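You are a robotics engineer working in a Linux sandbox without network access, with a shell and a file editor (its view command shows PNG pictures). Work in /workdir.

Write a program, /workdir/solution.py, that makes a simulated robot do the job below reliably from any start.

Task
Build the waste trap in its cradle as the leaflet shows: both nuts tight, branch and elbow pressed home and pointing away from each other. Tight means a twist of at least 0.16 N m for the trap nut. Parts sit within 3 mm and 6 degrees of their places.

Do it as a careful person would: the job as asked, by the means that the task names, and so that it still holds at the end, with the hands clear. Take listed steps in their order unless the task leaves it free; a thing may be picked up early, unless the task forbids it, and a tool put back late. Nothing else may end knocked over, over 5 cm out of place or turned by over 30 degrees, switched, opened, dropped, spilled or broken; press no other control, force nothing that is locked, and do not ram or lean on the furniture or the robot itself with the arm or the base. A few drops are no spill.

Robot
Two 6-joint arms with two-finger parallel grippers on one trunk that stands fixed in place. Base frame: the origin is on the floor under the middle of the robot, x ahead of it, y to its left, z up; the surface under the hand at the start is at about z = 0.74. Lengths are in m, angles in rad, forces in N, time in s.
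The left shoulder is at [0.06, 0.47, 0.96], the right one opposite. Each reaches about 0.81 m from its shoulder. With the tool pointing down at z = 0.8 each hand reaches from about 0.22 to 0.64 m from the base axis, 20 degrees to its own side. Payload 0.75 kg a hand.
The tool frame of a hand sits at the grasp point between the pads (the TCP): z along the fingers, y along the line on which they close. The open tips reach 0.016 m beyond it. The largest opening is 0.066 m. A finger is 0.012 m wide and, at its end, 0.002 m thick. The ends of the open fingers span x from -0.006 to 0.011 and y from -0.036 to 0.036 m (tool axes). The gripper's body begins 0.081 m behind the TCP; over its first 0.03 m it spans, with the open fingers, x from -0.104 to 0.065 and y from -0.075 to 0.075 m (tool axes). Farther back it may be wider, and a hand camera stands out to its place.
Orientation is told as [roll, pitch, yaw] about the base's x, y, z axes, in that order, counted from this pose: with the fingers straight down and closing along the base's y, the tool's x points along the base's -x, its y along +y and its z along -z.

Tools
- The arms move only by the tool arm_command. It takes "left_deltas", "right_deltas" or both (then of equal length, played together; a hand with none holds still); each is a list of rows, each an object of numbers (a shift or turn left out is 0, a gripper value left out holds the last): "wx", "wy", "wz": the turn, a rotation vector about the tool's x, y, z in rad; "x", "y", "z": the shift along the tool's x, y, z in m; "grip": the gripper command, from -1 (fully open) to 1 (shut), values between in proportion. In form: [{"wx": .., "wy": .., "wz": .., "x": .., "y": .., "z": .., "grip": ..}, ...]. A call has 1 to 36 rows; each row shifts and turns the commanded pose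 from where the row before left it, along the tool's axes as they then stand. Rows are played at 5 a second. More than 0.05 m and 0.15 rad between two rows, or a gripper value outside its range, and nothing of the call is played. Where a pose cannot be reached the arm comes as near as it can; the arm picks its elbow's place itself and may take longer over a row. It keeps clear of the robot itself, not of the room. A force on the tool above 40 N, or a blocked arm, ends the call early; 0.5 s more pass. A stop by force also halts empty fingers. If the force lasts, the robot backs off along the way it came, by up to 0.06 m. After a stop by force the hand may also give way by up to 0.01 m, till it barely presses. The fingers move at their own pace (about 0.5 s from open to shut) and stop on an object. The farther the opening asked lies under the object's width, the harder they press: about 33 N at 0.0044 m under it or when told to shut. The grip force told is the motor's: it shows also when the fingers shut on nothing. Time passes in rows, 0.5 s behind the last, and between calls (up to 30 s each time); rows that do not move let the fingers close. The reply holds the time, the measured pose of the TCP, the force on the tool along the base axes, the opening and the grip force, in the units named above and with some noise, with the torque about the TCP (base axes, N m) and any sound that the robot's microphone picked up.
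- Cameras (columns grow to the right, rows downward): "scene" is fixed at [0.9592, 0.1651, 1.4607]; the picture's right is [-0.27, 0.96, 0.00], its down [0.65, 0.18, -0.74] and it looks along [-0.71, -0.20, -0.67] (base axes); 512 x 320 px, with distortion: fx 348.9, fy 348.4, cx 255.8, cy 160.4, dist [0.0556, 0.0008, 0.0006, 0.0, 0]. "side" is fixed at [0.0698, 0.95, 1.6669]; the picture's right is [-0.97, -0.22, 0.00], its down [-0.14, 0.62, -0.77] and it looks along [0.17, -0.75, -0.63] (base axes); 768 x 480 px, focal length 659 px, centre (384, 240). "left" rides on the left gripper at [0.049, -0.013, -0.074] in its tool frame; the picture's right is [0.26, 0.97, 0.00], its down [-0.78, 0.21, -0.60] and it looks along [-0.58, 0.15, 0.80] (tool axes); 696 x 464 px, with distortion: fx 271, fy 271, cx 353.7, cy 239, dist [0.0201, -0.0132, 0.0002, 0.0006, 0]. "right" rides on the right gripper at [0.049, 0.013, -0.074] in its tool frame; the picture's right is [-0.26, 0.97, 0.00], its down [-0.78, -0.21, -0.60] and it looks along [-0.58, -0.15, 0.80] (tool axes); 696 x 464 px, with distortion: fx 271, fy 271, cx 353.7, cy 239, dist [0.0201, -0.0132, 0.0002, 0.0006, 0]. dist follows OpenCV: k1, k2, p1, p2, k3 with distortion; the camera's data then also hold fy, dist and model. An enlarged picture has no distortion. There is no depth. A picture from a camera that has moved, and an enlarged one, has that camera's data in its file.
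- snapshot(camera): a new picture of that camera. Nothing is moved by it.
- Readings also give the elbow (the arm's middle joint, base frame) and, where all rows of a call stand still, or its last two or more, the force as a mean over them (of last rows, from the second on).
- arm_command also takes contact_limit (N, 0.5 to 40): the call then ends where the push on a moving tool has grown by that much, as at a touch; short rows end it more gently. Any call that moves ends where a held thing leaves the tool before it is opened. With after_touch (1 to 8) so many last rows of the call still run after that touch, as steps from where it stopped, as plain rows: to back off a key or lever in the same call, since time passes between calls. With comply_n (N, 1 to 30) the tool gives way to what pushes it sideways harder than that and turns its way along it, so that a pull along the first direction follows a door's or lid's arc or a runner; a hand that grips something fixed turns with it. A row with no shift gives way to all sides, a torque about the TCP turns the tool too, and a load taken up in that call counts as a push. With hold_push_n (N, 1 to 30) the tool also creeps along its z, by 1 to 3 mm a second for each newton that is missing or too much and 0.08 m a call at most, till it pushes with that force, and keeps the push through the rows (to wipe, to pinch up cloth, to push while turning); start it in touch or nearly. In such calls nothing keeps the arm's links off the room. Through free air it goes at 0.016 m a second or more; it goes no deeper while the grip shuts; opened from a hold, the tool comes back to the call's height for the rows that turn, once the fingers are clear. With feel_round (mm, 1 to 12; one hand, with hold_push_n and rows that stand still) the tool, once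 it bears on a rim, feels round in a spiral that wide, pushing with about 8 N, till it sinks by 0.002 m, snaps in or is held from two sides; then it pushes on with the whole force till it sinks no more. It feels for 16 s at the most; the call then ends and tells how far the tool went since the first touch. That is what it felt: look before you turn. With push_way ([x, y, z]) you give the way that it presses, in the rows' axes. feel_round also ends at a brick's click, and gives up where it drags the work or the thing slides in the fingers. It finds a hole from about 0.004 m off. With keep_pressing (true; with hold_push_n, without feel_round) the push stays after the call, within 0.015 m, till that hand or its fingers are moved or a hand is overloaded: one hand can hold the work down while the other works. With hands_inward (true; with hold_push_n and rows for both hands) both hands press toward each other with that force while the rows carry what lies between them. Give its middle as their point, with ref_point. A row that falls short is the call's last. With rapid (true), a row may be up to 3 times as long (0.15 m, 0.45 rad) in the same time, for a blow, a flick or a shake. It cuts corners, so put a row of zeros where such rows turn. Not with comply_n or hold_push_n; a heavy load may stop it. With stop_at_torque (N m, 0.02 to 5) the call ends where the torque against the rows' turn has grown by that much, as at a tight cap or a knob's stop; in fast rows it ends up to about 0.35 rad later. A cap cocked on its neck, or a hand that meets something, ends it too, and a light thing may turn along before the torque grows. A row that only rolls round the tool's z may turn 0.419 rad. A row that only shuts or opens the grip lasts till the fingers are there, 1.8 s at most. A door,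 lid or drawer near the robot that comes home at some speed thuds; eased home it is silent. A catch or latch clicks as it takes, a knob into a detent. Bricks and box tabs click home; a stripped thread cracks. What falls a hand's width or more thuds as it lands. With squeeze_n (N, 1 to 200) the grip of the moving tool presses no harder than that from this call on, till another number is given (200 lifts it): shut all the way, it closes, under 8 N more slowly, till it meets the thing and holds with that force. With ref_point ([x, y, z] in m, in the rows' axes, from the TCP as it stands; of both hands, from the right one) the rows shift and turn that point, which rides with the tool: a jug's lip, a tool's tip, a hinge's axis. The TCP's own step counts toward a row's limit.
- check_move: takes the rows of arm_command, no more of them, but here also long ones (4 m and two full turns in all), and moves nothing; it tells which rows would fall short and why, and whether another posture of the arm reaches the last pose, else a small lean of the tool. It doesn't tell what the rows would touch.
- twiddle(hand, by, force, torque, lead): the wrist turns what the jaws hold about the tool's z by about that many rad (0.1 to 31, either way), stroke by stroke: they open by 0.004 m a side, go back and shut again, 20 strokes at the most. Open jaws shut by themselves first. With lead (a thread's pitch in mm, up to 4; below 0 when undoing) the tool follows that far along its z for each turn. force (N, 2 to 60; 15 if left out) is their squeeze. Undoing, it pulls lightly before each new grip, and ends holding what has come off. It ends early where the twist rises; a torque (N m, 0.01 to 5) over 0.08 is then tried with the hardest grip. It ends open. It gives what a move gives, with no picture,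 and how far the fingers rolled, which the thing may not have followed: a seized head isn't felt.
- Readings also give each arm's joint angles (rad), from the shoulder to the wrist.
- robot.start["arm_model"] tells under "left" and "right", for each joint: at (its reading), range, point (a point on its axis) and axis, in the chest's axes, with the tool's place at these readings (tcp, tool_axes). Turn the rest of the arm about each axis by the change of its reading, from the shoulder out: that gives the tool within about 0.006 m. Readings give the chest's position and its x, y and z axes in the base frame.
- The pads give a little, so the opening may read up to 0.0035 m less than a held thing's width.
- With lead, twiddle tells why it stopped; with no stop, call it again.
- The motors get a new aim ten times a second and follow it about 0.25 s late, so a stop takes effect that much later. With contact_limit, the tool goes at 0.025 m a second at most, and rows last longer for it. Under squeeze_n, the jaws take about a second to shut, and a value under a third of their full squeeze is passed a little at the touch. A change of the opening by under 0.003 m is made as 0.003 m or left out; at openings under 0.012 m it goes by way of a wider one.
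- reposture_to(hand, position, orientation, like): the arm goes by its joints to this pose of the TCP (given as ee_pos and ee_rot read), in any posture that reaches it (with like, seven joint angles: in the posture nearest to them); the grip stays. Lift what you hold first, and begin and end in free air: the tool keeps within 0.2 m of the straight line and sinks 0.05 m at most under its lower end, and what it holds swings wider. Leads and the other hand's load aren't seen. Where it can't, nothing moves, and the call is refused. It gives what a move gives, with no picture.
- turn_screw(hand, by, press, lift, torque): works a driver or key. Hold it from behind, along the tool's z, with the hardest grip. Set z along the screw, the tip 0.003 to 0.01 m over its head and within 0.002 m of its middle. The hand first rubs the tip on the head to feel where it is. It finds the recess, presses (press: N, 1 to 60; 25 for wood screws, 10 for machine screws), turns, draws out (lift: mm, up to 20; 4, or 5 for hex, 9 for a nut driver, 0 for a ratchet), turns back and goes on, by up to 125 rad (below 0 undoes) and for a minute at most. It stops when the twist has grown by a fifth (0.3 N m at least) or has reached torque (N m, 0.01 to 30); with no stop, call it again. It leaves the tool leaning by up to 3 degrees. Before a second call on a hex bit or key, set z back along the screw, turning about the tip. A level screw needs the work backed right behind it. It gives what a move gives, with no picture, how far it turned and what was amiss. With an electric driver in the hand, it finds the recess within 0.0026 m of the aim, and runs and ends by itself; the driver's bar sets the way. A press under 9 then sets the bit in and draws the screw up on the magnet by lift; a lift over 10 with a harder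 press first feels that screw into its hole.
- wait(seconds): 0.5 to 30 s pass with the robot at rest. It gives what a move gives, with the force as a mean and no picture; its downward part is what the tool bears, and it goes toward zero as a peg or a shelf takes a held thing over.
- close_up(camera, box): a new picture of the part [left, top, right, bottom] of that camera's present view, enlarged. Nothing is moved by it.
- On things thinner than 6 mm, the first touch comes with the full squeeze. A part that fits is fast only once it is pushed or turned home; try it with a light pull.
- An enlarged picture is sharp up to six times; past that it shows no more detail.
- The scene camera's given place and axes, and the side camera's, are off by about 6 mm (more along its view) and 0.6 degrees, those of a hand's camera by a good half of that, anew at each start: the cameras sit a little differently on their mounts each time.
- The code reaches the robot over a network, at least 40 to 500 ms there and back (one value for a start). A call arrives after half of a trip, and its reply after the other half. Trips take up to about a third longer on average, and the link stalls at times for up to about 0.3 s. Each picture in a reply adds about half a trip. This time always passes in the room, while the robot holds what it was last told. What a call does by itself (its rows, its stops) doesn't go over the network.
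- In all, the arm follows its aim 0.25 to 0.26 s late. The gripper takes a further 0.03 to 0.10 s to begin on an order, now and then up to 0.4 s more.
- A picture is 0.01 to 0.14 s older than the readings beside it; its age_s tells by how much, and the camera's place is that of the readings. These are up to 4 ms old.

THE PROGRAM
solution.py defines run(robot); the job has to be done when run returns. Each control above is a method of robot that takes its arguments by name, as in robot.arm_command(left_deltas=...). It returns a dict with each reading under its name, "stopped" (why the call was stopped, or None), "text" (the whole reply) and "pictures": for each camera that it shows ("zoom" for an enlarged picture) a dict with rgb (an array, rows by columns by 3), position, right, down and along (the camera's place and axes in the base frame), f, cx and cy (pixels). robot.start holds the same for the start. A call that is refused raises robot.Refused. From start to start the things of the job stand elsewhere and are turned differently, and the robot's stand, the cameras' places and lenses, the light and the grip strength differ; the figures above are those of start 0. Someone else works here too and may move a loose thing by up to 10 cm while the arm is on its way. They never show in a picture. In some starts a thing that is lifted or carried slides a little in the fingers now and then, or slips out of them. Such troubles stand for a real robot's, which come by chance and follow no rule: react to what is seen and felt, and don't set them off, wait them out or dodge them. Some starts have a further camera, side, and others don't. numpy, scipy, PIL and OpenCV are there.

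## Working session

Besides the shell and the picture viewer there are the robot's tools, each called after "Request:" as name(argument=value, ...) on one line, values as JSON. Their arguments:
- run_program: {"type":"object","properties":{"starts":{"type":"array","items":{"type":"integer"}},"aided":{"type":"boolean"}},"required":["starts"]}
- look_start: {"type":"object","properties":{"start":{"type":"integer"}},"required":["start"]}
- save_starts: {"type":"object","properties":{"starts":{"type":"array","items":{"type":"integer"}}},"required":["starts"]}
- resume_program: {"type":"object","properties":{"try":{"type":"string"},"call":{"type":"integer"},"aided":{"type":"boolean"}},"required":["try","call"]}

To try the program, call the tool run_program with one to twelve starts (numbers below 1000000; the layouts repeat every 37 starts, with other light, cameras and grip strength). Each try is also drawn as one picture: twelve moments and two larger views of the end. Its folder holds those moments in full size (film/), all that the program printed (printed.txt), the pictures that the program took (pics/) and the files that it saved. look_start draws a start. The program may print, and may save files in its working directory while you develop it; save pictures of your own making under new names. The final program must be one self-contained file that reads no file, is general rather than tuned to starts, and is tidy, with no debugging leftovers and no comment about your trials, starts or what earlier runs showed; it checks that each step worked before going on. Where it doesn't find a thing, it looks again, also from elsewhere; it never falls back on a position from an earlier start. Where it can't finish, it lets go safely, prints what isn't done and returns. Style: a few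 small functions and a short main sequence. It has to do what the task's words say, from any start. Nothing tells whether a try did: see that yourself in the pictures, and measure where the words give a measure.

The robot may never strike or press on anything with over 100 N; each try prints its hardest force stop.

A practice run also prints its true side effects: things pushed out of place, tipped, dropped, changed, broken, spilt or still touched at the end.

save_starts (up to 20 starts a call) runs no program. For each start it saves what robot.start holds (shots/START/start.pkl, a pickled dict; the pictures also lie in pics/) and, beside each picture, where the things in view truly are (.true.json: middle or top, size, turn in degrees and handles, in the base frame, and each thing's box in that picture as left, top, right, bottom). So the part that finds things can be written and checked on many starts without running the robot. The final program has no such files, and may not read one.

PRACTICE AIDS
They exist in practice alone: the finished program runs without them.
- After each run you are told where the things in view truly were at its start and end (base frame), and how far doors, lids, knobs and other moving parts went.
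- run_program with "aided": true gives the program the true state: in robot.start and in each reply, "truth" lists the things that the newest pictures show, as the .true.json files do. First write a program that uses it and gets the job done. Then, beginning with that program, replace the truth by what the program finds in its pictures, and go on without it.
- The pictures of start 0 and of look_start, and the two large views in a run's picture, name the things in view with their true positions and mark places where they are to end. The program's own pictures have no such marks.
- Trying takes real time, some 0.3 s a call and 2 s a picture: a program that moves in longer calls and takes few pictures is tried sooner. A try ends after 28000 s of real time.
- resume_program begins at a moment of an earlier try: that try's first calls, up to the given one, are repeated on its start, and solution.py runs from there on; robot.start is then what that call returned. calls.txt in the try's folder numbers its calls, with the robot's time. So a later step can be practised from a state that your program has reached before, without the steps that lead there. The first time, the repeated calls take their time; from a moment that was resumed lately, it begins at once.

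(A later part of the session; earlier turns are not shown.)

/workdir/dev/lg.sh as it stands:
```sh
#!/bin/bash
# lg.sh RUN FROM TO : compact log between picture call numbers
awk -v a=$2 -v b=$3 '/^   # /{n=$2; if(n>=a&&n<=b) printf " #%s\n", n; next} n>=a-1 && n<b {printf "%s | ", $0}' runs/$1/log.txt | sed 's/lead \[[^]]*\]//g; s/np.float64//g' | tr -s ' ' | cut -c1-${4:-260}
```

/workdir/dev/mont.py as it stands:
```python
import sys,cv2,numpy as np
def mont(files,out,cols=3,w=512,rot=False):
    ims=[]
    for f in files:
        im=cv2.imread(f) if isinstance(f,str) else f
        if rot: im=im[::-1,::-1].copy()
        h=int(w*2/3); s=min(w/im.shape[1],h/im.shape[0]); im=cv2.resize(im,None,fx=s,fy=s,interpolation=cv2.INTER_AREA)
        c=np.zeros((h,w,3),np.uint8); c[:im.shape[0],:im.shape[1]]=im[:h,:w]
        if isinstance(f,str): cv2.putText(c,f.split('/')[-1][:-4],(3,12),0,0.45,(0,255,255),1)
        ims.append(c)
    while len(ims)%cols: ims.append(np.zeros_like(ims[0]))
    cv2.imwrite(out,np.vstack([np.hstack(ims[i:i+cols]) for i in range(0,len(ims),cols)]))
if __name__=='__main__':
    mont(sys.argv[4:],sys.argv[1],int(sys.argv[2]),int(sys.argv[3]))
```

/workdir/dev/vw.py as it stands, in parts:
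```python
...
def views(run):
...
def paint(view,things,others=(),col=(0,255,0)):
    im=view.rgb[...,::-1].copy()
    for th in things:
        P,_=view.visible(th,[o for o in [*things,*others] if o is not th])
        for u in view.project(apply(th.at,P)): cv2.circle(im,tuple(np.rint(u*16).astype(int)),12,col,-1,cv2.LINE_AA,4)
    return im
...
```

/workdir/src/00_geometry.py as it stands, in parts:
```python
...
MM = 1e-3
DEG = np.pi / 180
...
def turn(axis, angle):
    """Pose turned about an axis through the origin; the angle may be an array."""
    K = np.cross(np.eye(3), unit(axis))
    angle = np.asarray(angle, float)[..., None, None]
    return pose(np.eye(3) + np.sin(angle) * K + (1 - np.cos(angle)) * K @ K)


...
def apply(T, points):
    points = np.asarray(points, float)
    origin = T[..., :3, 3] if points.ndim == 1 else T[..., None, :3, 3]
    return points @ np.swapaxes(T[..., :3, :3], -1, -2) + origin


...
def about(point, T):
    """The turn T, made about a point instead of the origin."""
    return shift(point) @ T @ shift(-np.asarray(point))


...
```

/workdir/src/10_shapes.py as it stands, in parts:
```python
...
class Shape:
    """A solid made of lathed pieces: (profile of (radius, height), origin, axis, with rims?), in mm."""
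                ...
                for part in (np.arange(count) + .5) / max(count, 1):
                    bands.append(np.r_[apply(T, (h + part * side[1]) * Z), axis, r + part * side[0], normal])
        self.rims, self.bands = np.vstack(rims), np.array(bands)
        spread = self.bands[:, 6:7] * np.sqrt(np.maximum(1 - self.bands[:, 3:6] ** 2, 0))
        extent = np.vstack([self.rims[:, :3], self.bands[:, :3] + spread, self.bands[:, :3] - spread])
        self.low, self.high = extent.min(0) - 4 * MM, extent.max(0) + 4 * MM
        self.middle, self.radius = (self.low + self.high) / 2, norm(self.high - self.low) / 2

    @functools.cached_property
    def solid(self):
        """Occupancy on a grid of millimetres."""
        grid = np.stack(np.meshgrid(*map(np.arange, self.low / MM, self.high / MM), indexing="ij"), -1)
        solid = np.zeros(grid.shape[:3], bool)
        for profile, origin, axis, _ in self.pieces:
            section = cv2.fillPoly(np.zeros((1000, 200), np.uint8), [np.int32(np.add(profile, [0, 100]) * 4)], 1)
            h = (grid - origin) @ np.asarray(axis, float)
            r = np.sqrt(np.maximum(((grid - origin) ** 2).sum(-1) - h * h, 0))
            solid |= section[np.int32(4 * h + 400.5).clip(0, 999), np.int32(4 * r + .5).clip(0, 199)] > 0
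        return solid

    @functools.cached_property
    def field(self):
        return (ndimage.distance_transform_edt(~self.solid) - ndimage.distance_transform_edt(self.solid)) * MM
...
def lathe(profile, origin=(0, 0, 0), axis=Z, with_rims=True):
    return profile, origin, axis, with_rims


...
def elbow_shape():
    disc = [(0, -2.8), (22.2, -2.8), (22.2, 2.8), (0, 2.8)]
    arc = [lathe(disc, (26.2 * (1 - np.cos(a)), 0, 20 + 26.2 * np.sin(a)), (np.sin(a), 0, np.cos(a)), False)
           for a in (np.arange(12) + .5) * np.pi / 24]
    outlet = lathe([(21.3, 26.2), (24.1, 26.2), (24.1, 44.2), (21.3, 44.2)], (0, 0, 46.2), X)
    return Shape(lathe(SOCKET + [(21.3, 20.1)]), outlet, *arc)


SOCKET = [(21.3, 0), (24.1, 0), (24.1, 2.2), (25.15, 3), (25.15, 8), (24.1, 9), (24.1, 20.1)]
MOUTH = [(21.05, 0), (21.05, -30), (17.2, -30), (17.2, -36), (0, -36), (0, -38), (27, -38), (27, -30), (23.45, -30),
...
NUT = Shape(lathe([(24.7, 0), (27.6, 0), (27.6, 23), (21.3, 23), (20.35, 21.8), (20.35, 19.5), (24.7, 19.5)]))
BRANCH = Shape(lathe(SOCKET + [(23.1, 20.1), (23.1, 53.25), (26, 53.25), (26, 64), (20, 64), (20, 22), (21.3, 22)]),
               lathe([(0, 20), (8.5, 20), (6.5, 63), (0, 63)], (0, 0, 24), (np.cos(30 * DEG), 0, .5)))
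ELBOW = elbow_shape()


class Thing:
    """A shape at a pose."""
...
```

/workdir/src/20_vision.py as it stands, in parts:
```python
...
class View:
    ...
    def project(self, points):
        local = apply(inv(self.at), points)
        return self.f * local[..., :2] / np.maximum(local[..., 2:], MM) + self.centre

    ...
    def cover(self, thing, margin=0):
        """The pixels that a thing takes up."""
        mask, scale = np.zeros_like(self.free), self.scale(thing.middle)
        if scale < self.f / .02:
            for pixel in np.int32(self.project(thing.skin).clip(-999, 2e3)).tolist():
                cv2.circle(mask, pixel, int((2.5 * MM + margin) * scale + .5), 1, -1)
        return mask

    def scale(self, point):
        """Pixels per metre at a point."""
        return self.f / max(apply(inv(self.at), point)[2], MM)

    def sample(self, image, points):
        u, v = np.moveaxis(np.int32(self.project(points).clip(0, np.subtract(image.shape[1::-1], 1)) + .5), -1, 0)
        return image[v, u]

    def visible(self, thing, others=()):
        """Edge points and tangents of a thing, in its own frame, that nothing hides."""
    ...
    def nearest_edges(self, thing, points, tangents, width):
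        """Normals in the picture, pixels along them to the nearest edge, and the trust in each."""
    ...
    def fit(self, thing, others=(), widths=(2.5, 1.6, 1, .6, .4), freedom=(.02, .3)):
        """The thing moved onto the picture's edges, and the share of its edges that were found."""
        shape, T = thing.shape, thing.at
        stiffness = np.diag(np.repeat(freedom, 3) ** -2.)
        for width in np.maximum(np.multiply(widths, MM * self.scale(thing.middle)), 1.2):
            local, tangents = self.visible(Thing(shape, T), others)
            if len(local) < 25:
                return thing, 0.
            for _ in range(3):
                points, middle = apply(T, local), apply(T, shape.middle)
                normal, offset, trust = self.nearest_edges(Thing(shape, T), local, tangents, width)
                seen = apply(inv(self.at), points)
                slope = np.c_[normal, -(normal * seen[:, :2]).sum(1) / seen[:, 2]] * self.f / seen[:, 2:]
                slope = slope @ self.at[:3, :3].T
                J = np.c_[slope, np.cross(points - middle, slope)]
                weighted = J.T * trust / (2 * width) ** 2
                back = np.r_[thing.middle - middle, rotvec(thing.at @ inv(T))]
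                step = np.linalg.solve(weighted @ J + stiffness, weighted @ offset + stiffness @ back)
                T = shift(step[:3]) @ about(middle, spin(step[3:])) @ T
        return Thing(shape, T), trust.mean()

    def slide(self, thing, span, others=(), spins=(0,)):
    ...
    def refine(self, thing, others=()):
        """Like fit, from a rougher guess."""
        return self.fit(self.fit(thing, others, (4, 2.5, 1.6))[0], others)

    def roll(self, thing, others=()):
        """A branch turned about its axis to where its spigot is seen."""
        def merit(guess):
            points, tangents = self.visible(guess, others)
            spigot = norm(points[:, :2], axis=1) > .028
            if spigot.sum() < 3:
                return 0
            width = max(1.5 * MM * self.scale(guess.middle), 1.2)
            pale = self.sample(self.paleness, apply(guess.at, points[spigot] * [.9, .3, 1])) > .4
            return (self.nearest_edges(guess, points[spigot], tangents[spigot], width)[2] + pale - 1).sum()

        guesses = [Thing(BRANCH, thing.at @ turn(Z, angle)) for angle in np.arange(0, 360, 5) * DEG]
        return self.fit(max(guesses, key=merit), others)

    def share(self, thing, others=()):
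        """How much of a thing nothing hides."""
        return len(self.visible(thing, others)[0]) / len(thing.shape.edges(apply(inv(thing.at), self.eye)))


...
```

View /tmp/m.png

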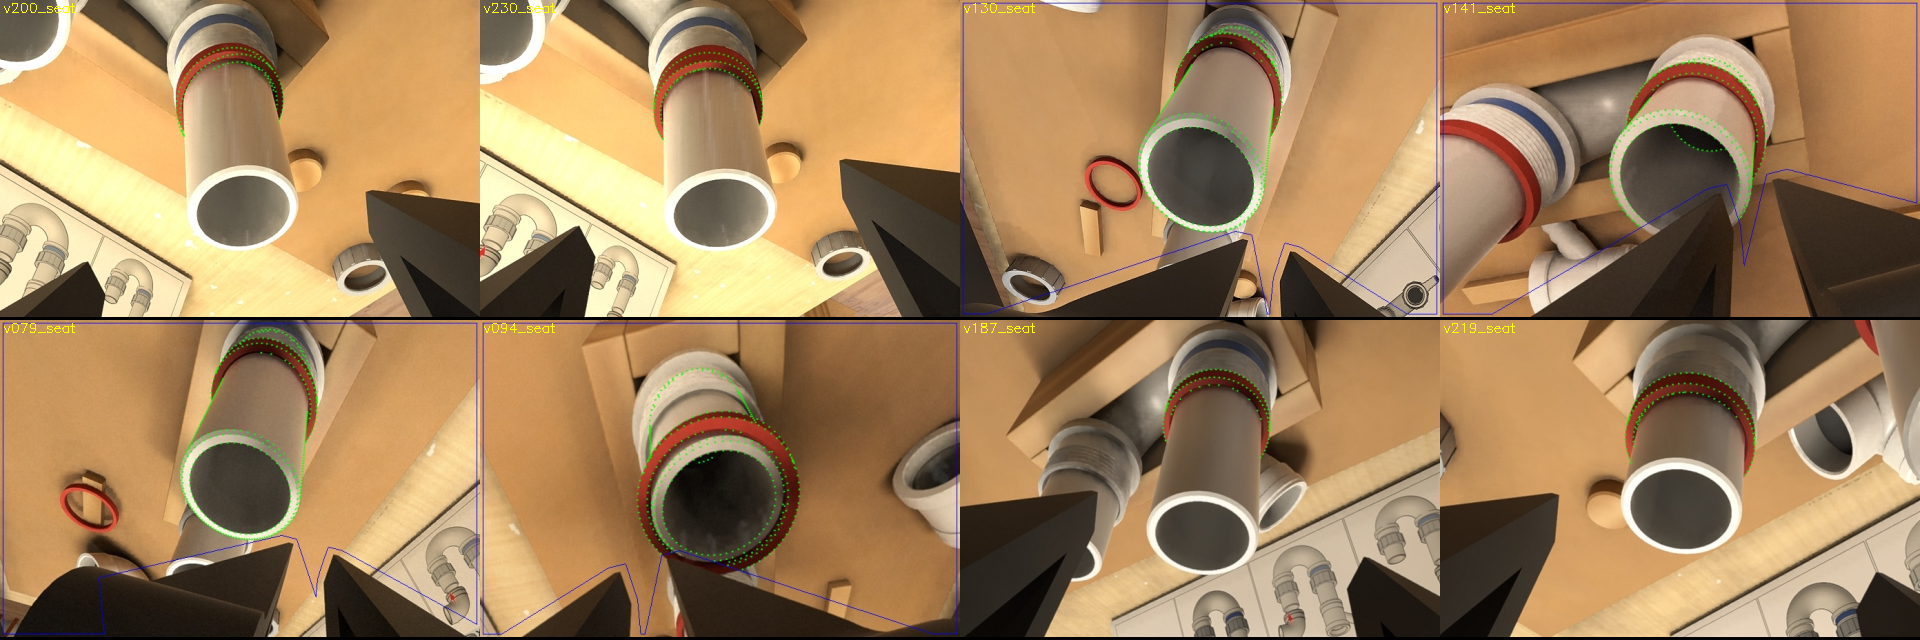

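```bash
cd /workdir; dev/lg.sh 031_start10 36 184 330 | grep "identify\|TROUBLE" | cut -c1-330; cd runs/031_start10;  python3 ../../dev/mont.py /tmp/m.png 5 384 $(ls v0[4-9]*ident* v1[0-7]*ident* | head -20)
```

```text
identify False [0.39 0.2 0.78] [('washer', (0.75)), ('washer', (0.75))] | #39
identify False [0.24 0.13 0.78] [('long', (0.2)), ('short', (0.16)), ('long', (0.15)), ('branch', (0.14))] | identify True [0.24 0.13 0.78] [('long', (0.44)), ('long', (0.44)), ('long', (0.41)), ('long', (0.41))] | #44
identify False [0.31 0.21 0.78] [('nut', (0.71)), ('nut', (0.71)), ('branch', (0.41)), ('long', (0.4))] | #45
identify False [0.25 0.15 0.78] [('long', (0.22)), ('long', (0.21)), ('branch', (0.12)), ('branch', (0.12))] | identify True [0.25 0.15 0.78] [('nut', (0.67)), ('nut', (0.65)), ('nut', (0.64)), ('nut', (0.59))] | #46
identify False [0.61 0.23 0.78] [('long', (0.84)), ('long', (0.83)), ('short', (0.43)), ('short', (0.4))] | #50
identify False [ 0.39 -0.1 0.78] [('washer', (0.72)), ('washer', (0.72))] | #58
identify False [ 0.24 -0.06 0.78] [('elbow', (0.37)), ('short', (0.16)), ('branch', (0.14)), ('branch', (0.14))] | identify True [ 0.24 -0.06 0.78] [('elbow', (0.48)), ('elbow', (0.48)), ('elbow', (0.47)), ('branch', (0.45))] | #63
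identify False [ 0.23 -0.2 0.78] [('branch', (0.13)), ('branch', (0.13)), ('short', (0.12)), ('short', (0.12))] | identify True [ 0.23 -0.2 0.78] [('short', (0.36)), ('short', (0.36)), ('short', (0.36)), ('short', (0.36))] | #67
identify False [ 0.36 -0.21 0.78] [('short', (0.12)), ('short', (0.12)), ('branch', (0.12)), ('branch', (0.09))] | identify True [ 0.36 -0.21 0.78] [('branch', (0.32)), ('short', (0.31)), ('short', (0.31)), ('short', (0.31))] | #68
identify False [ 0.32 -0.28 0.78] [('branch', (0.31)), ('branch', (0.29)), ('short', (0.13)), ('short', (0.11))] | identify True [ 0.32 -0.28 0.78] [('branch', (0.41)), ('branch', (0.41)), ('branch', (0.31)), ('branch', (0.29))] | #69
identify False [ 0.37 -0.22 0.78] [('short', (0.29)), ('short', (0.28)), ('branch', (0.22)), ('branch', (0.22))] | identify True [ 0.37 -0.22 0.78] [('short', (0.52)), ('short', (0.49)), ('short', (0.41)), ('short', (0.41))] | #73
identify False [ 0.64 -0.24 0.78] [('branch', (0.27)), ('branch', (0.27))] | identify True [ 0.64 -0.24 0.78] [('branch', (0.27)), ('branch', (0.27)), ('branch', (0.25)), ('branch', (0.25))] | #77
identify False [0.38 0.42 0.78] [('branch', (0.14)), ('branch', (0.14))] | identify True [0.38 0.42 0.78] [('branch', (0.61)), ('branch', (0.61)), ('branch', (0.58)), ('branch', (0.58))] | #85
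identify False [ 0.36 -0.22 0.78] [('short', (0.12)), ('short', (0.12))] | identify True [ 0.36 -0.22 0.78] [('short', (0.4)), ('short', (0.37)), ('short', (0.33)), ('short', (0.33))] | #122
identify False [ 0.32 -0.28 0.78] [('short', (0.14)), ('short', (0.14))] | identify True [ 0.32 -0.28 0.78] [('short', (0.35)), ('short', (0.35)), ('short', (0.33)), ('short', (0.32))] | #123
identify False [ 0.26 -0.17 0.78] [('short', (0.16)), ('short', (0.1))] | identify True [ 0.26 -0.17 0.78] [('short', (0.2)), ('short', (0.18)), ('short', (0.17)), ('short', (0.16))] | #124
identify False [ 0.24 -0.19 0.78] [('short', (0.12)), ('short', (0.11))] | identify True [ 0.24 -0.19 0.78] [('short', (0.37)), ('short', (0.37)), ('short', (0.37)), ('short', (0.35))] | #128
identify False [ 0.36 -0.21 0.78] [('short', (0.12)), ('short', (0.11))] | identify True [ 0.36 -0.21 0.78] [('short', (0.33)), ('short', (0.32)), ('short', (0.32)), ('short', (0.31))] | #129
identify False [ 0.32 -0.28 0.78] [('short', (0.12)), ('short', (0.12))] | identify True [ 0.32 -0.28 0.78] [('short', (0.27)), ('short', (0.26)), ('short', (0.25)), ('short', (0.24))] | #130
identify False [ 0.37 -0.22 0.78] [('short', (0.29)), ('short', (0.26))] | identify True [ 0.37 -0.22 0.78] [('short', (0.5)), ('short', (0.41)), ('short', (0.41)), ('short', (0.41))] | #134
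identify False [ 0.36 -0.22 0.78] [('short', (0.11)), ('short', (0.11))] | identify True [ 0.36 -0.22 0.78] [('short', (0.35)), ('short', (0.34)), ('short', (0.33)), ('short', (0.32))] | #139
identify False [ 0.32 -0.28 0.78] [('short', (0.15)), ('short', (0.15))] | identify True [ 0.32 -0.28 0.78] [('short', (0.33)), ('short', (0.33)), ('short', (0.32)), ('short', (0.32))] | #140
identify False [ 0.26 -0.17 0.78] [('short', (0.15)), ('short', (0.14))] | identify True [ 0.26 -0.17 0.78] [('short', (0.2)), ('short', (0.2)), ('short', (0.18)), ('short', (0.18))] | #141
identify False [ 0.23 -0.19 0.78] [('short', (0.11)), ('short', (0.1))] | identify True [ 0.23 -0.19 0.78] [('short', (0.36)), ('short', (0.35)), ('short', (0.34)), ('short', (0.33))] | #145
identify False [ 0.36 -0.21 0.78] [('short', (0.13)), ('short', (0.13))] | identify True [ 0.36 -0.21 0.78] [('short', (0.34)), ('short', (0.32)), ('short', (0.3)), ('short', (0.3))] | #146
identify False [ 0.32 -0.28 0.78] [('short', (0.12)), ('short', (0.09))] | identify True [ 0.32 -0.28 0.78] [('short', (0.28)), ('short', (0.27)), ('short', (0.27)), ('short', (0.26))] | #147
identify False [ 0.37 -0.22 0.78] [('short', (0.25)), ('short', (0.25))] | identify True [ 0.37 -0.22 0.78] [('short', (0.5)), ('short', (0.4)), ('short', (0.4)), ('short', (0.39))] | #151
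identify False [ 0.36 -0.22 0.78] [('short', (0.12)), ('short', (0.11))] | identify True [ 0.36 -0.22 0.78] [('short', (0.34)), ('short', (0.33)), ('short', (0.33)), ('short', (0.32))] | #156
identify False [ 0.32 -0.28 0.78] [('short', (0.17)), ('short', (0.13))] | identify True [ 0.32 -0.28 0.78] [('short', (0.31)), ('short', (0.31)), ('short', (0.25)), ('short', (0.25))] | #157
identify False [ 0.26 -0.17 0.78] [('short', (0.14)), ('short', (0.14))] | identify True [ 0.26 -0.17 0.78] [('short', (0.2)), ('short', (0.2)), ('short', (0.19)), ('short', (0.16))] | #158
TROUBLE short it is nowhere to be seen | #164
identify False [ 0.26 -0.1 0.78] [('short', (0.1)), ('short', (0.0))] | identify True [ 0.26 -0.1 0.78] [('short', (0.33)), ('short', (0.28)), ('short', (0.28)), ('short', (0.27))] | #169
identify False [ 0.65 -0.24 0.78] [('short', (0.82)), ('short', (0.51))] | #176
```

View /tmp/m.png

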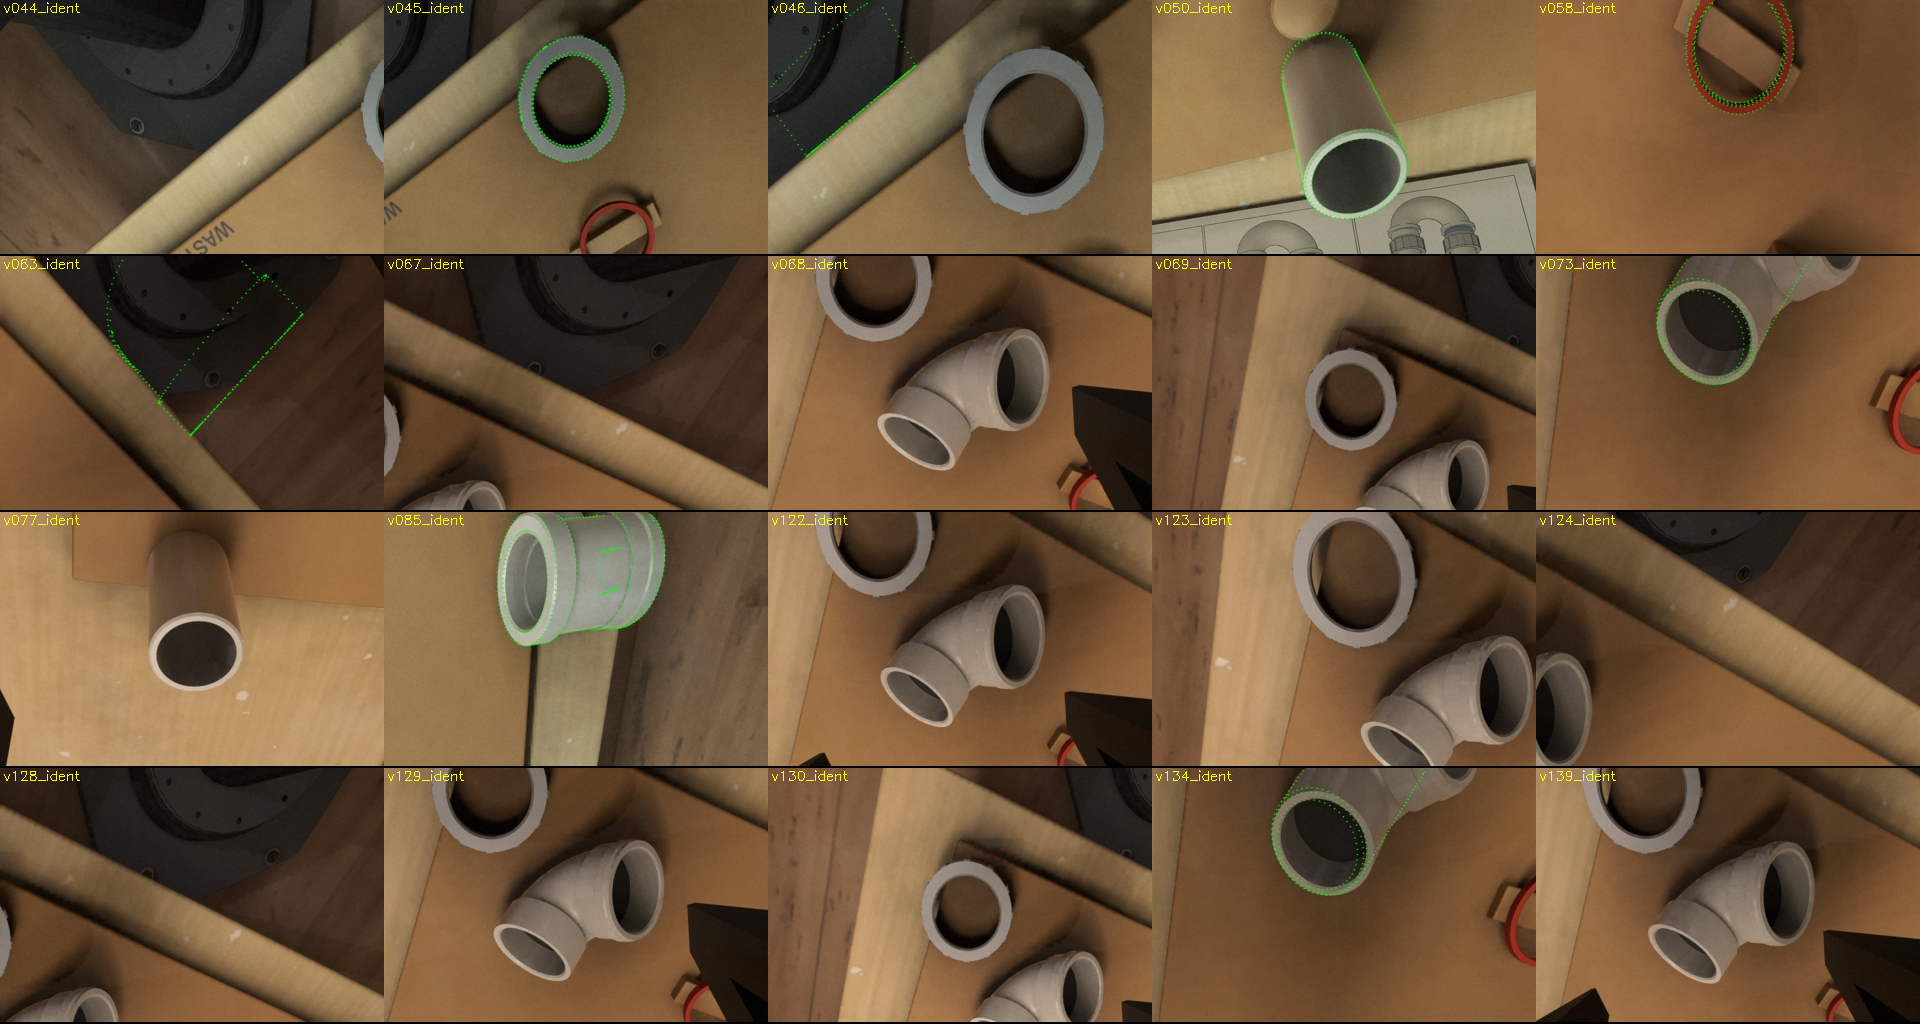

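```bash
cd /workdir; cp -r src /tmp/src_031; python3 - <<'EOF'
import re
p='src/10_shapes.py'; s=open(p).read()
a=s.index('BRANCH = Shape('); b=s.index('ELBOW = elbow_shape()')
s=s[:a]+'''BARREL = Shape(lathe(SOCKET + [(22.9, 20.1), (22.9, 52.8), (26, 52.8), (26, 63), (25, 64), (19.8, 64), (18.8, 63),
                               (18.8, 22), (21.3, 22)]))
SPIGOT = spigot_shape()
BRANCH = Shape(*BARREL.pieces, *SPIGOT.pieces)
ELBOW = elbow_shape()
ENDS_SWAPPED = about([.0262, 0, .02], turn([-1, 0, 1], np.pi))
'''+s[b+len('ELBOW = elbow_shape()\n'):]
s=s.replace('''SOCKET = [(21.3, 0)''','''def spigot_shape():
    barbs = [corner for h in (43.8, 51.5, 59.3) for corner in ((7.8, h - 2.5), (8.8, h))]
    place = (0, 0, 23.2), (np.cos(30 * DEG), 0, .5)
    return Shape(lathe([(0, 27), (9.7, 27), *barbs, (7.2, 63), (0, 63)], *place, False),
                 lathe([(5, 61), (6.8, 61), (6.8, 64.3), (5, 64.3)], *place))


SOCKET = [(21.3, 0)''')
open(p,'w').write(s)

p='src/20_vision.py'; s=open(p).read()
s=s.replace('''        return Thing(shape, T), trust.mean()
''','''        cells = self.project(points) // (2 * MM * self.scale(middle)) @ [1, 1000]
        _, cell, crowd = np.unique(cells, return_inverse=True, return_counts=True)
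        return Thing(shape, T), np.average(trust, weights=1 / crowd[cell])
''')
a=s.index('    def roll('); b=s.index('    def share(')
s=s[:a]+'''    def orient(self, thing, others=()):
        """Like fit, but also finds where a branch has its spigot, and which end of an elbow is the socket."""
        if thing.shape is BRANCH:
            barrel = self.fit(Thing(BARREL, thing.at), others)[0]
            poses, bare = barrel.at @ turn(Z, np.arange(0, 360, 2) * DEG), ~self.pale & (self.cover(barrel) == 0)
            merits = [self.backing(Thing(SPIGOT, at), [barrel, *others], bare) for at in poses]
            merits[0] += 4
            return self.fit(Thing(BRANCH, poses[np.argmax(merits)]), others)
        result = self.fit(thing, others)
        if thing.shape is ELBOW:
            swapped = self.refine(Thing(ELBOW, result[0].at @ ENDS_SWAPPED), others)
            return swapped if swapped[1] > result[1] + .015 else result
        return result

    def backing(self, thing, others, bare):
        """How much speaks for a thing at its very pose: edges found, less those missed or on bare board."""
        points, tangents = self.visible(thing, others)
        if not len(points):
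            return 0
        trust = self.nearest_edges(thing, points, tangents, max(MM * self.scale(thing.middle), 1.2))[2]
        inside = apply(thing.at, (points + thing.shape.middle) / 2)
        return (trust - .35 - .5 * self.sample(bare, inside)).sum()

'''+s[b:]
s=s.replace('''    @functools.cached_property
    def red(self):''','''    @functools.cached_property
    def pale(self):
        light = cv2.GaussianBlur(self.rgb.max(2), (0, 0), 1.2)
        return (self.paleness > .45) & (light > .27 * np.percentile(light, 90))

    @functools.cached_property
    def red(self):''')
open(p,'w').write(s)
EOF
cd dev; cat > t_roll.py <<'EOF'
from vw import *
import time
out=[]
for run,ns in (('031_start10',(85,834,837,842,845,852,856,864,870,873,876,878,891,898,909,919)),('031_start4',(403,408,411,416,421,429,433,439))):
    V=views(run)
    for n in ns:
        v,ts,known=V(n); t0=time.time()
        t,s=v.orient(Thing(BRANCH,ts[0].at),[k for k in known if k.shape is not BRANCH and norm(k.middle-ts[0].middle)<.15])
        print(n,'%.2f'%s,t.at[:3,0],'%.1fs'%(time.time()-t0),end=' | '); im=paint(v,[t]); cv2.putText(im,'%d %.2f'%(n,s),(5,30),0,1,(0,255,255),2); out.append(im)
mont(out,'/tmp/m.png',6,330)
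EOF
python3 t_roll.py
```

```text
85 0.76 [-0.93  0.08  0.35] 0.5s | 834 0.79 [-0.93 -0.22 -0.29] 0.4s | 837 0.75 [-0.91 -0.23 -0.33] 0.4s | 842 0.73 [-0.92 -0.22 -0.31] 0.4s | 845 0.68 [-0.92 -0.22 -0.32] 0.4s | 852 0.53 [-0.28  0.34  0.9 ] 0.3s | 856 0.58 [ 0.    1.   -0.02] 0.5s | 864 0.55 [0.01 1.   0.  ] 0.7s | 870 0.70 [-0.99 -0.15 -0.02] 1.0s | 873 0.73 [-0.99 -0.15 -0.02] 0.4s | 876 0.77 [-0.98 -0.18 -0.09] 0.4s | 878 0.68 [-0.95 -0.29 -0.09] 0.4s | 891 0.69 [-0.98 -0.18 -0.07] 0.4s | 898 0.82 [-0.98 -0.18  0.  ] 0.3s | 909 0.73 [-0.    1.    0.01] 0.4s | 919 0.44 [-0.26  0.96  0.03] 0.4s | 403 0.73 [ 0.47 -0.81 -0.35] 0.5s | 408 0.64 [-0.25  0.5  -0.83] 0.4s | 411 0.65 [ 0.22 -0.34 -0.91] 0.4s | 416 0.66 [ 0.47 -0.82 -0.34] 0.5s | 421 0.66 [ 0.47 -0.82 -0.32] 0.4s | 429 0.73 [ 0.39 -0.86 -0.34] 0.4s | 433 0.63 [-0.21  0.51 -0.83] 0.4s | 439 0.65 [-0.24  0.59 -0.77] 0.4s | 
```

View /tmp/m.png

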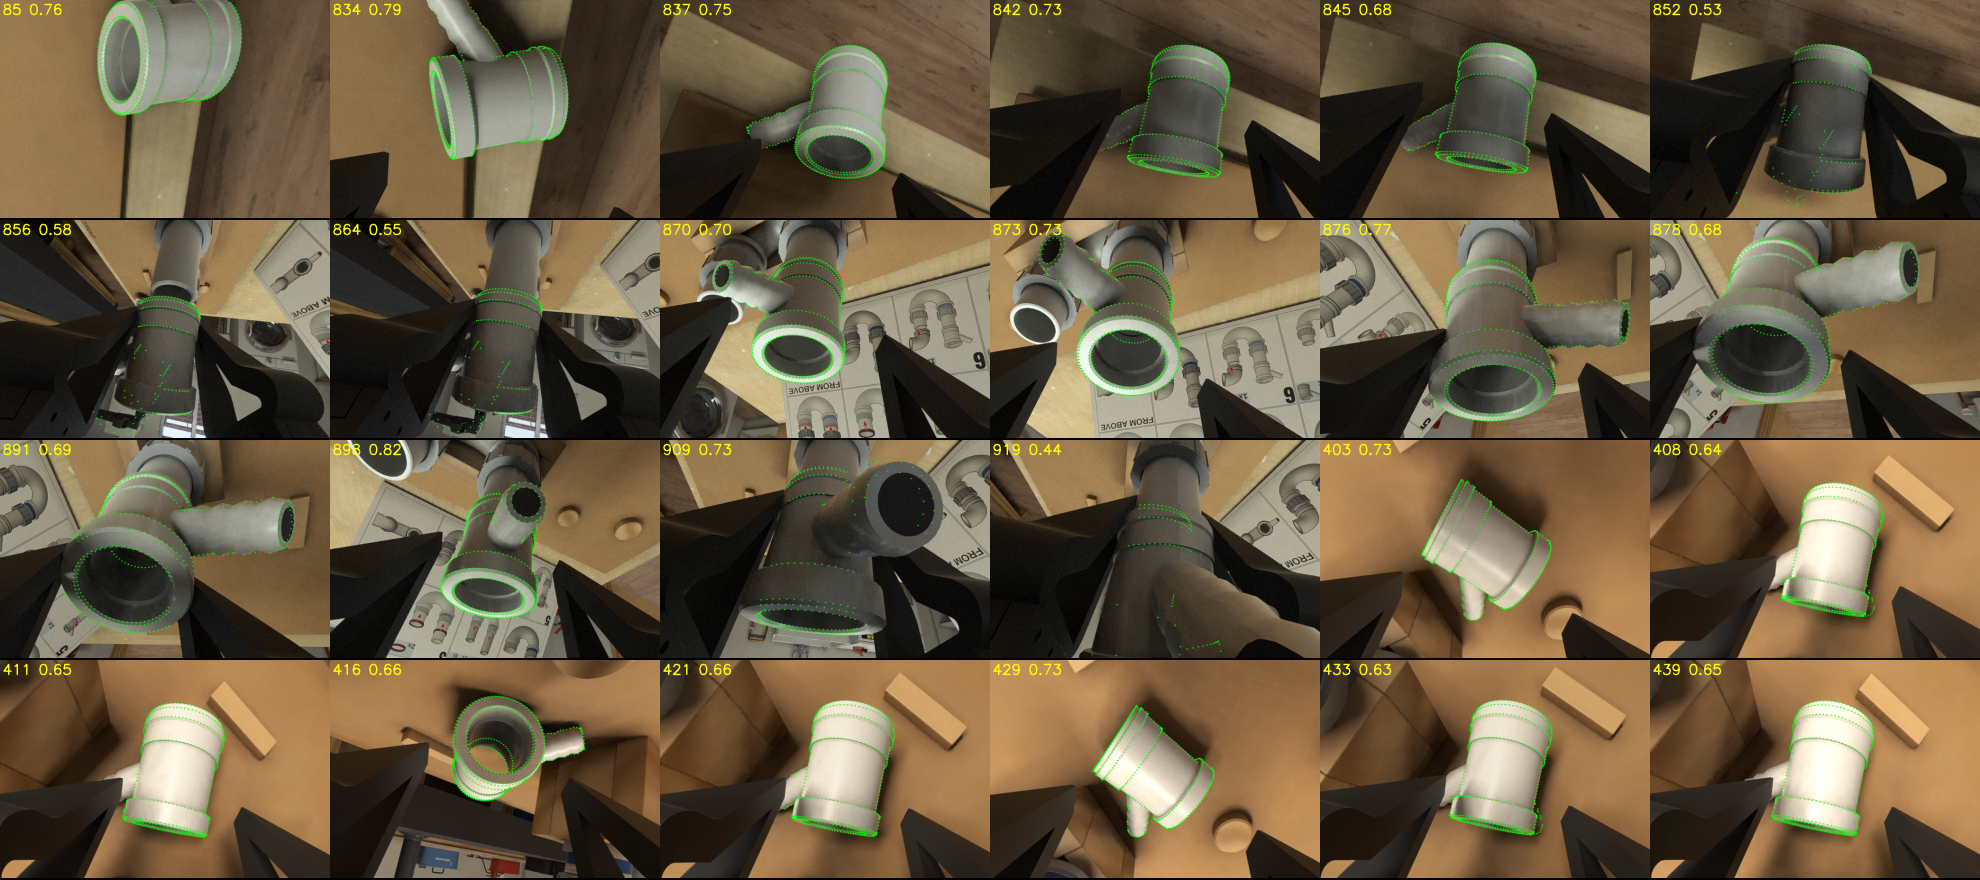

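```bash
cd /workdir && wc -l src/* && cat src/00_geometry* src/10_shapes*
```

```text
   88 src/00_geometry.py
  132 src/10_shapes.py
  198 src/20_vision.py
   55 src/30_kinematics.py
  176 src/40_arm.py
  118 src/50_bench.py
  231 src/60_finding.py
  124 src/70_planning.py
  283 src/80_handling.py
   34 src/90_main.py
 1439 total
"""Builds the waste trap: pipes, washers, nuts, appliance branch and outlet elbow.

Every part is a dimensioned model that is fitted to the edges in the hand cameras' pictures.
A part is found, gripped in a way that also suits its seat, guided onto the seat by sight,
pushed or screwed home, and then looked at again before the next step begins.
"""
import collections
import functools
import itertools

import cv2
import numpy as np
from numpy.linalg import inv, norm
from scipy import ndimage
from scipy.optimize import least_squares
from scipy.spatial.transform import Rotation

MM = 1e-3
DEG = np.pi / 180
X, Y, Z = np.eye(3)


class Trouble(Exception):
    """A step did not work out."""


# ---------------------------------------------------------------- geometry (poses are 4 x 4)

def unit(v):
    v = np.asarray(v, float)
    return v / (norm(v, axis=-1, keepdims=True) + 1e-12)


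def pose(R=np.eye(3), p=(0, 0, 0)):
    R, p = np.asarray(R, float), np.asarray(p, float)
    T = np.zeros(np.broadcast_shapes(R.shape[:-2], p.shape[:-1]) + (4, 4))
    T[..., :3, :3], T[..., :3, 3], T[..., 3, 3] = R, p, 1
    return T


def shift(p):
    return pose(p=p)


def turn(axis, angle):
    """Pose turned about an axis through the origin; the angle may be an array."""
    K = np.cross(np.eye(3), unit(axis))
    angle = np.asarray(angle, float)[..., None, None]
    return pose(np.eye(3) + np.sin(angle) * K + (1 - np.cos(angle)) * K @ K)


def spin(vector):
    return turn(vector, norm(vector))


def apply(T, points):
    points = np.asarray(points, float)
    origin = T[..., :3, 3] if points.ndim == 1 else T[..., None, :3, 3]
    return points @ np.swapaxes(T[..., :3, :3], -1, -2) + origin


def rotvec(T):
    return Rotation.from_matrix(T[..., :3, :3]).as_rotvec()


def about(point, T):
    """The turn T, made about a point instead of the origin."""
    return shift(point) @ T @ shift(-np.asarray(point))


def swing(a, b):
    """The smallest turn that takes direction a to direction b."""
    axis = np.cross(a, b)
    return turn(axis if norm(axis) > 1e-9 else np.cross(a, [.6, .8, .1]), angle_between(a, b))


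def angle_between(a, b):
    return np.arctan2(norm(np.cross(a, b), axis=-1), (np.asarray(a) * b).sum(-1))


def wrap(angle):
    return (angle + np.pi) % (2 * np.pi) - np.pi


def box_distance(points, low, high):
    d = np.maximum(np.subtract(low, points), points - np.asarray(high))
    return norm(np.maximum(d, 0), axis=-1) + np.minimum(d.max(-1), 0)

# ---------------------------------------------------------------- shapes

class Shape:
    """A solid made of lathed pieces: (profile of (radius, height), origin, axis, with rims?), in mm."""

    def __init__(self, *pieces):
        self.pieces = pieces
        rims, bands = [], []
        for profile, origin, axis, with_rims in pieces:
            T, corners = shift(np.multiply(origin, MM)) @ swing(Z, axis), np.multiply(profile, MM)
            sides = np.roll(corners, -1, 0) - corners
            normals = unit(sides[:, ::-1] * [1, -1])
            for (r, h), side, before, normal in zip(corners, sides, np.roll(normals, 1, 0), normals):
                if with_rims and r > 0 and before[0] * normal[1] - before[1] * normal[0] > .45:
                    out = (T @ turn(Z, np.linspace(0, 2 * np.pi, int(np.pi * r / MM), endpoint=False)))[:, :3, 0]
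                    n = unit(before + normal)
                    rims.append(np.c_[apply(T, h * Z) + r * out, np.cross(axis, out), n[0] * out + n[1] * T[:3, 2]])
                count = round(norm(side) / (2 * MM)) if normal[0] > .8 else 0
                for part in (np.arange(count) + .5) / max(count, 1):
                    bands.append(np.r_[apply(T, (h + part * side[1]) * Z), axis, r + part * side[0], normal])
        self.rims, self.bands = np.vstack(rims), np.array(bands)
        spread = self.bands[:, 6:7] * np.sqrt(np.maximum(1 - self.bands[:, 3:6] ** 2, 0))
        extent = np.vstack([self.rims[:, :3], self.bands[:, :3] + spread, self.bands[:, :3] - spread])
        self.low, self.high = extent.min(0) - 4 * MM, extent.max(0) + 4 * MM
        self.middle, self.radius = (self.low + self.high) / 2, norm(self.high - self.low) / 2

    def solid(self):
        """Occupancy on a grid of millimetres."""
        grid = np.stack(np.meshgrid(*map(np.arange, self.low / MM, self.high / MM), indexing="ij"), -1)
        solid = np.zeros(grid.shape[:3], bool)
        for profile, origin, axis, _ in self.pieces:
            section = cv2.fillPoly(np.zeros((1000, 200), np.uint8), [np.int32(np.add(profile, [0, 100]) * 4)], 1)
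            h = (grid - origin) @ np.asarray(axis, float)
            r = np.sqrt(np.maximum(((grid - origin) ** 2).sum(-1) - h * h, 0))
            solid |= section[np.int32(4 * h + 400.5).clip(0, 999), np.int32(4 * r + .5).clip(0, 199)] > 0
        return solid

    def field(self):
        return (ndimage.distance_transform_edt(~self.solid) - ndimage.distance_transform_edt(self.solid)) * MM

    def skin(self):
        """Points spread over the surface."""
        cells = np.argwhere(self.solid & ~ndimage.binary_erosion(self.solid))
        return self.low + MM * cells[np.unique(cells // 5, axis=0, return_index=True)[1]]

    def cell(self, points):
        index = np.clip(np.int32((points - self.low) / MM + .5), 0, np.subtract(self.solid.shape, 1))
        return index[..., 0], index[..., 1], index[..., 2]

    def distance(self, points):
        return self.field[self.cell(points)] + np.maximum(box_distance(points, self.low, self.high), 0)

    def hides(self, points, eye):
        """Whether the solid lies between the points and the eye."""
        way = unit(eye - points)
        first = np.maximum(((self.middle - points) * way).sum(1) - self.radius, 0)
        steps = first[:, None, None] + np.arange(0, 2 * self.radius, 1.5 * MM)[:, None]
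        return self.solid[self.cell(points[:, None] + steps * way[:, None])].any(1)

    def edges(self, eye):
        """Points, tangents and normals along the rims and outlines that can be seen from the eye."""
        centre, axis, r, out, up = np.split(self.bands, [3, 6, 7, 8], axis=1)
        h = ((eye - centre) * axis).sum(1, keepdims=True)
        across = eye - centre - h * axis
        cos = (r * out - h * up) / (out * norm(across, axis=1, keepdims=True) + 1e-9)
        edges = [self.rims]
        for side in (1, -1):
            e = cos * unit(across) + side * np.sqrt(np.maximum(1 - cos * cos, 0)) * np.cross(axis, unit(across))
            edges.append(np.c_[centre + r * e, out * axis - up * e, out * e + up * axis][np.abs(cos[:, 0]) < .97])
        edges = np.vstack(edges)
        return edges[~self.hides(edges[:, :3] + 1.1 * MM * edges[:, 6:], eye)]


def lathe(profile, origin=(0, 0, 0), axis=Z, with_rims=True):
    return profile, origin, axis, with_rims


def pipe_shape(length):
    return Shape(lathe([(16.8, 0), (19.2, 0), (20, 1), (20, length - 1), (19.2, length), (16.8, length)]))


def elbow_shape():
    disc = [(0, -2.8), (22.2, -2.8), (22.2, 2.8), (0, 2.8)]
    arc = [lathe(disc, (26.2 * (1 - np.cos(a)), 0, 20 + 26.2 * np.sin(a)), (np.sin(a), 0, np.cos(a)), False)
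           for a in (np.arange(12) + .5) * np.pi / 24]
    outlet = lathe([(21.3, 26.2), (24.1, 26.2), (24.1, 44.2), (21.3, 44.2)], (0, 0, 46.2), X)
    return Shape(lathe(SOCKET + [(21.3, 20.1)]), outlet, *arc)


def spigot_shape():
    barbs = [corner for h in (43.8, 51.5, 59.3) for corner in ((7.8, h - 2.5), (8.8, h))]
    place = (0, 0, 23.2), (np.cos(30 * DEG), 0, .5)
    return Shape(lathe([(0, 27), (9.7, 27), *barbs, (7.2, 63), (0, 63)], *place, False),
                 lathe([(5, 61), (6.8, 61), (6.8, 64.3), (5, 64.3)], *place))


SOCKET = [(21.3, 0), (24.1, 0), (24.1, 2.2), (25.15, 3), (25.15, 8), (24.1, 9), (24.1, 20.1)]
MOUTH = [(21.05, 0), (21.05, -30), (17.2, -30), (17.2, -36), (0, -36), (0, -38), (27, -38), (27, -30), (23.45, -30),
         (23.45, 0)]
BEND = Shape(lathe(MOUTH, (0, 45, 0)), lathe(MOUTH, (0, -45, 0)))
LONG_PIPE, SHORT_PIPE = pipe_shape(105), pipe_shape(72)
WASHER = Shape(lathe([(21, 0), (24, 0), (24, 7), (21, 7), (20.4, 6), (20.4, 1)]))
NUT = Shape(lathe([(24.7, 0), (27.6, 0), (27.6, 23), (21.3, 23), (20.35, 21.8), (20.35, 19.5), (24.7, 19.5)]))
BARREL = Shape(lathe(SOCKET + [(22.9, 20.1), (22.9, 52.8), (26, 52.8), (26, 63), (25, 64), (19.8, 64), (18.8, 63),
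                               (18.8, 22), (21.3, 22)]))
SPIGOT = spigot_shape()
BRANCH = Shape(*BARREL.pieces, *SPIGOT.pieces)
ELBOW = elbow_shape()
ENDS_SWAPPED = about([.0262, 0, .02], turn([-1, 0, 1], np.pi))


class Thing:
    """A shape at a pose."""

    def __init__(self, shape, at):
        self.shape, self.at = shape, at

    @property
    def middle(self):
        return apply(self.at, self.shape.middle)

    @property
    def skin(self):
        return apply(self.at, self.shape.skin)

    def distance(self, points):
        return self.shape.distance(apply(inv(self.at), points))
```

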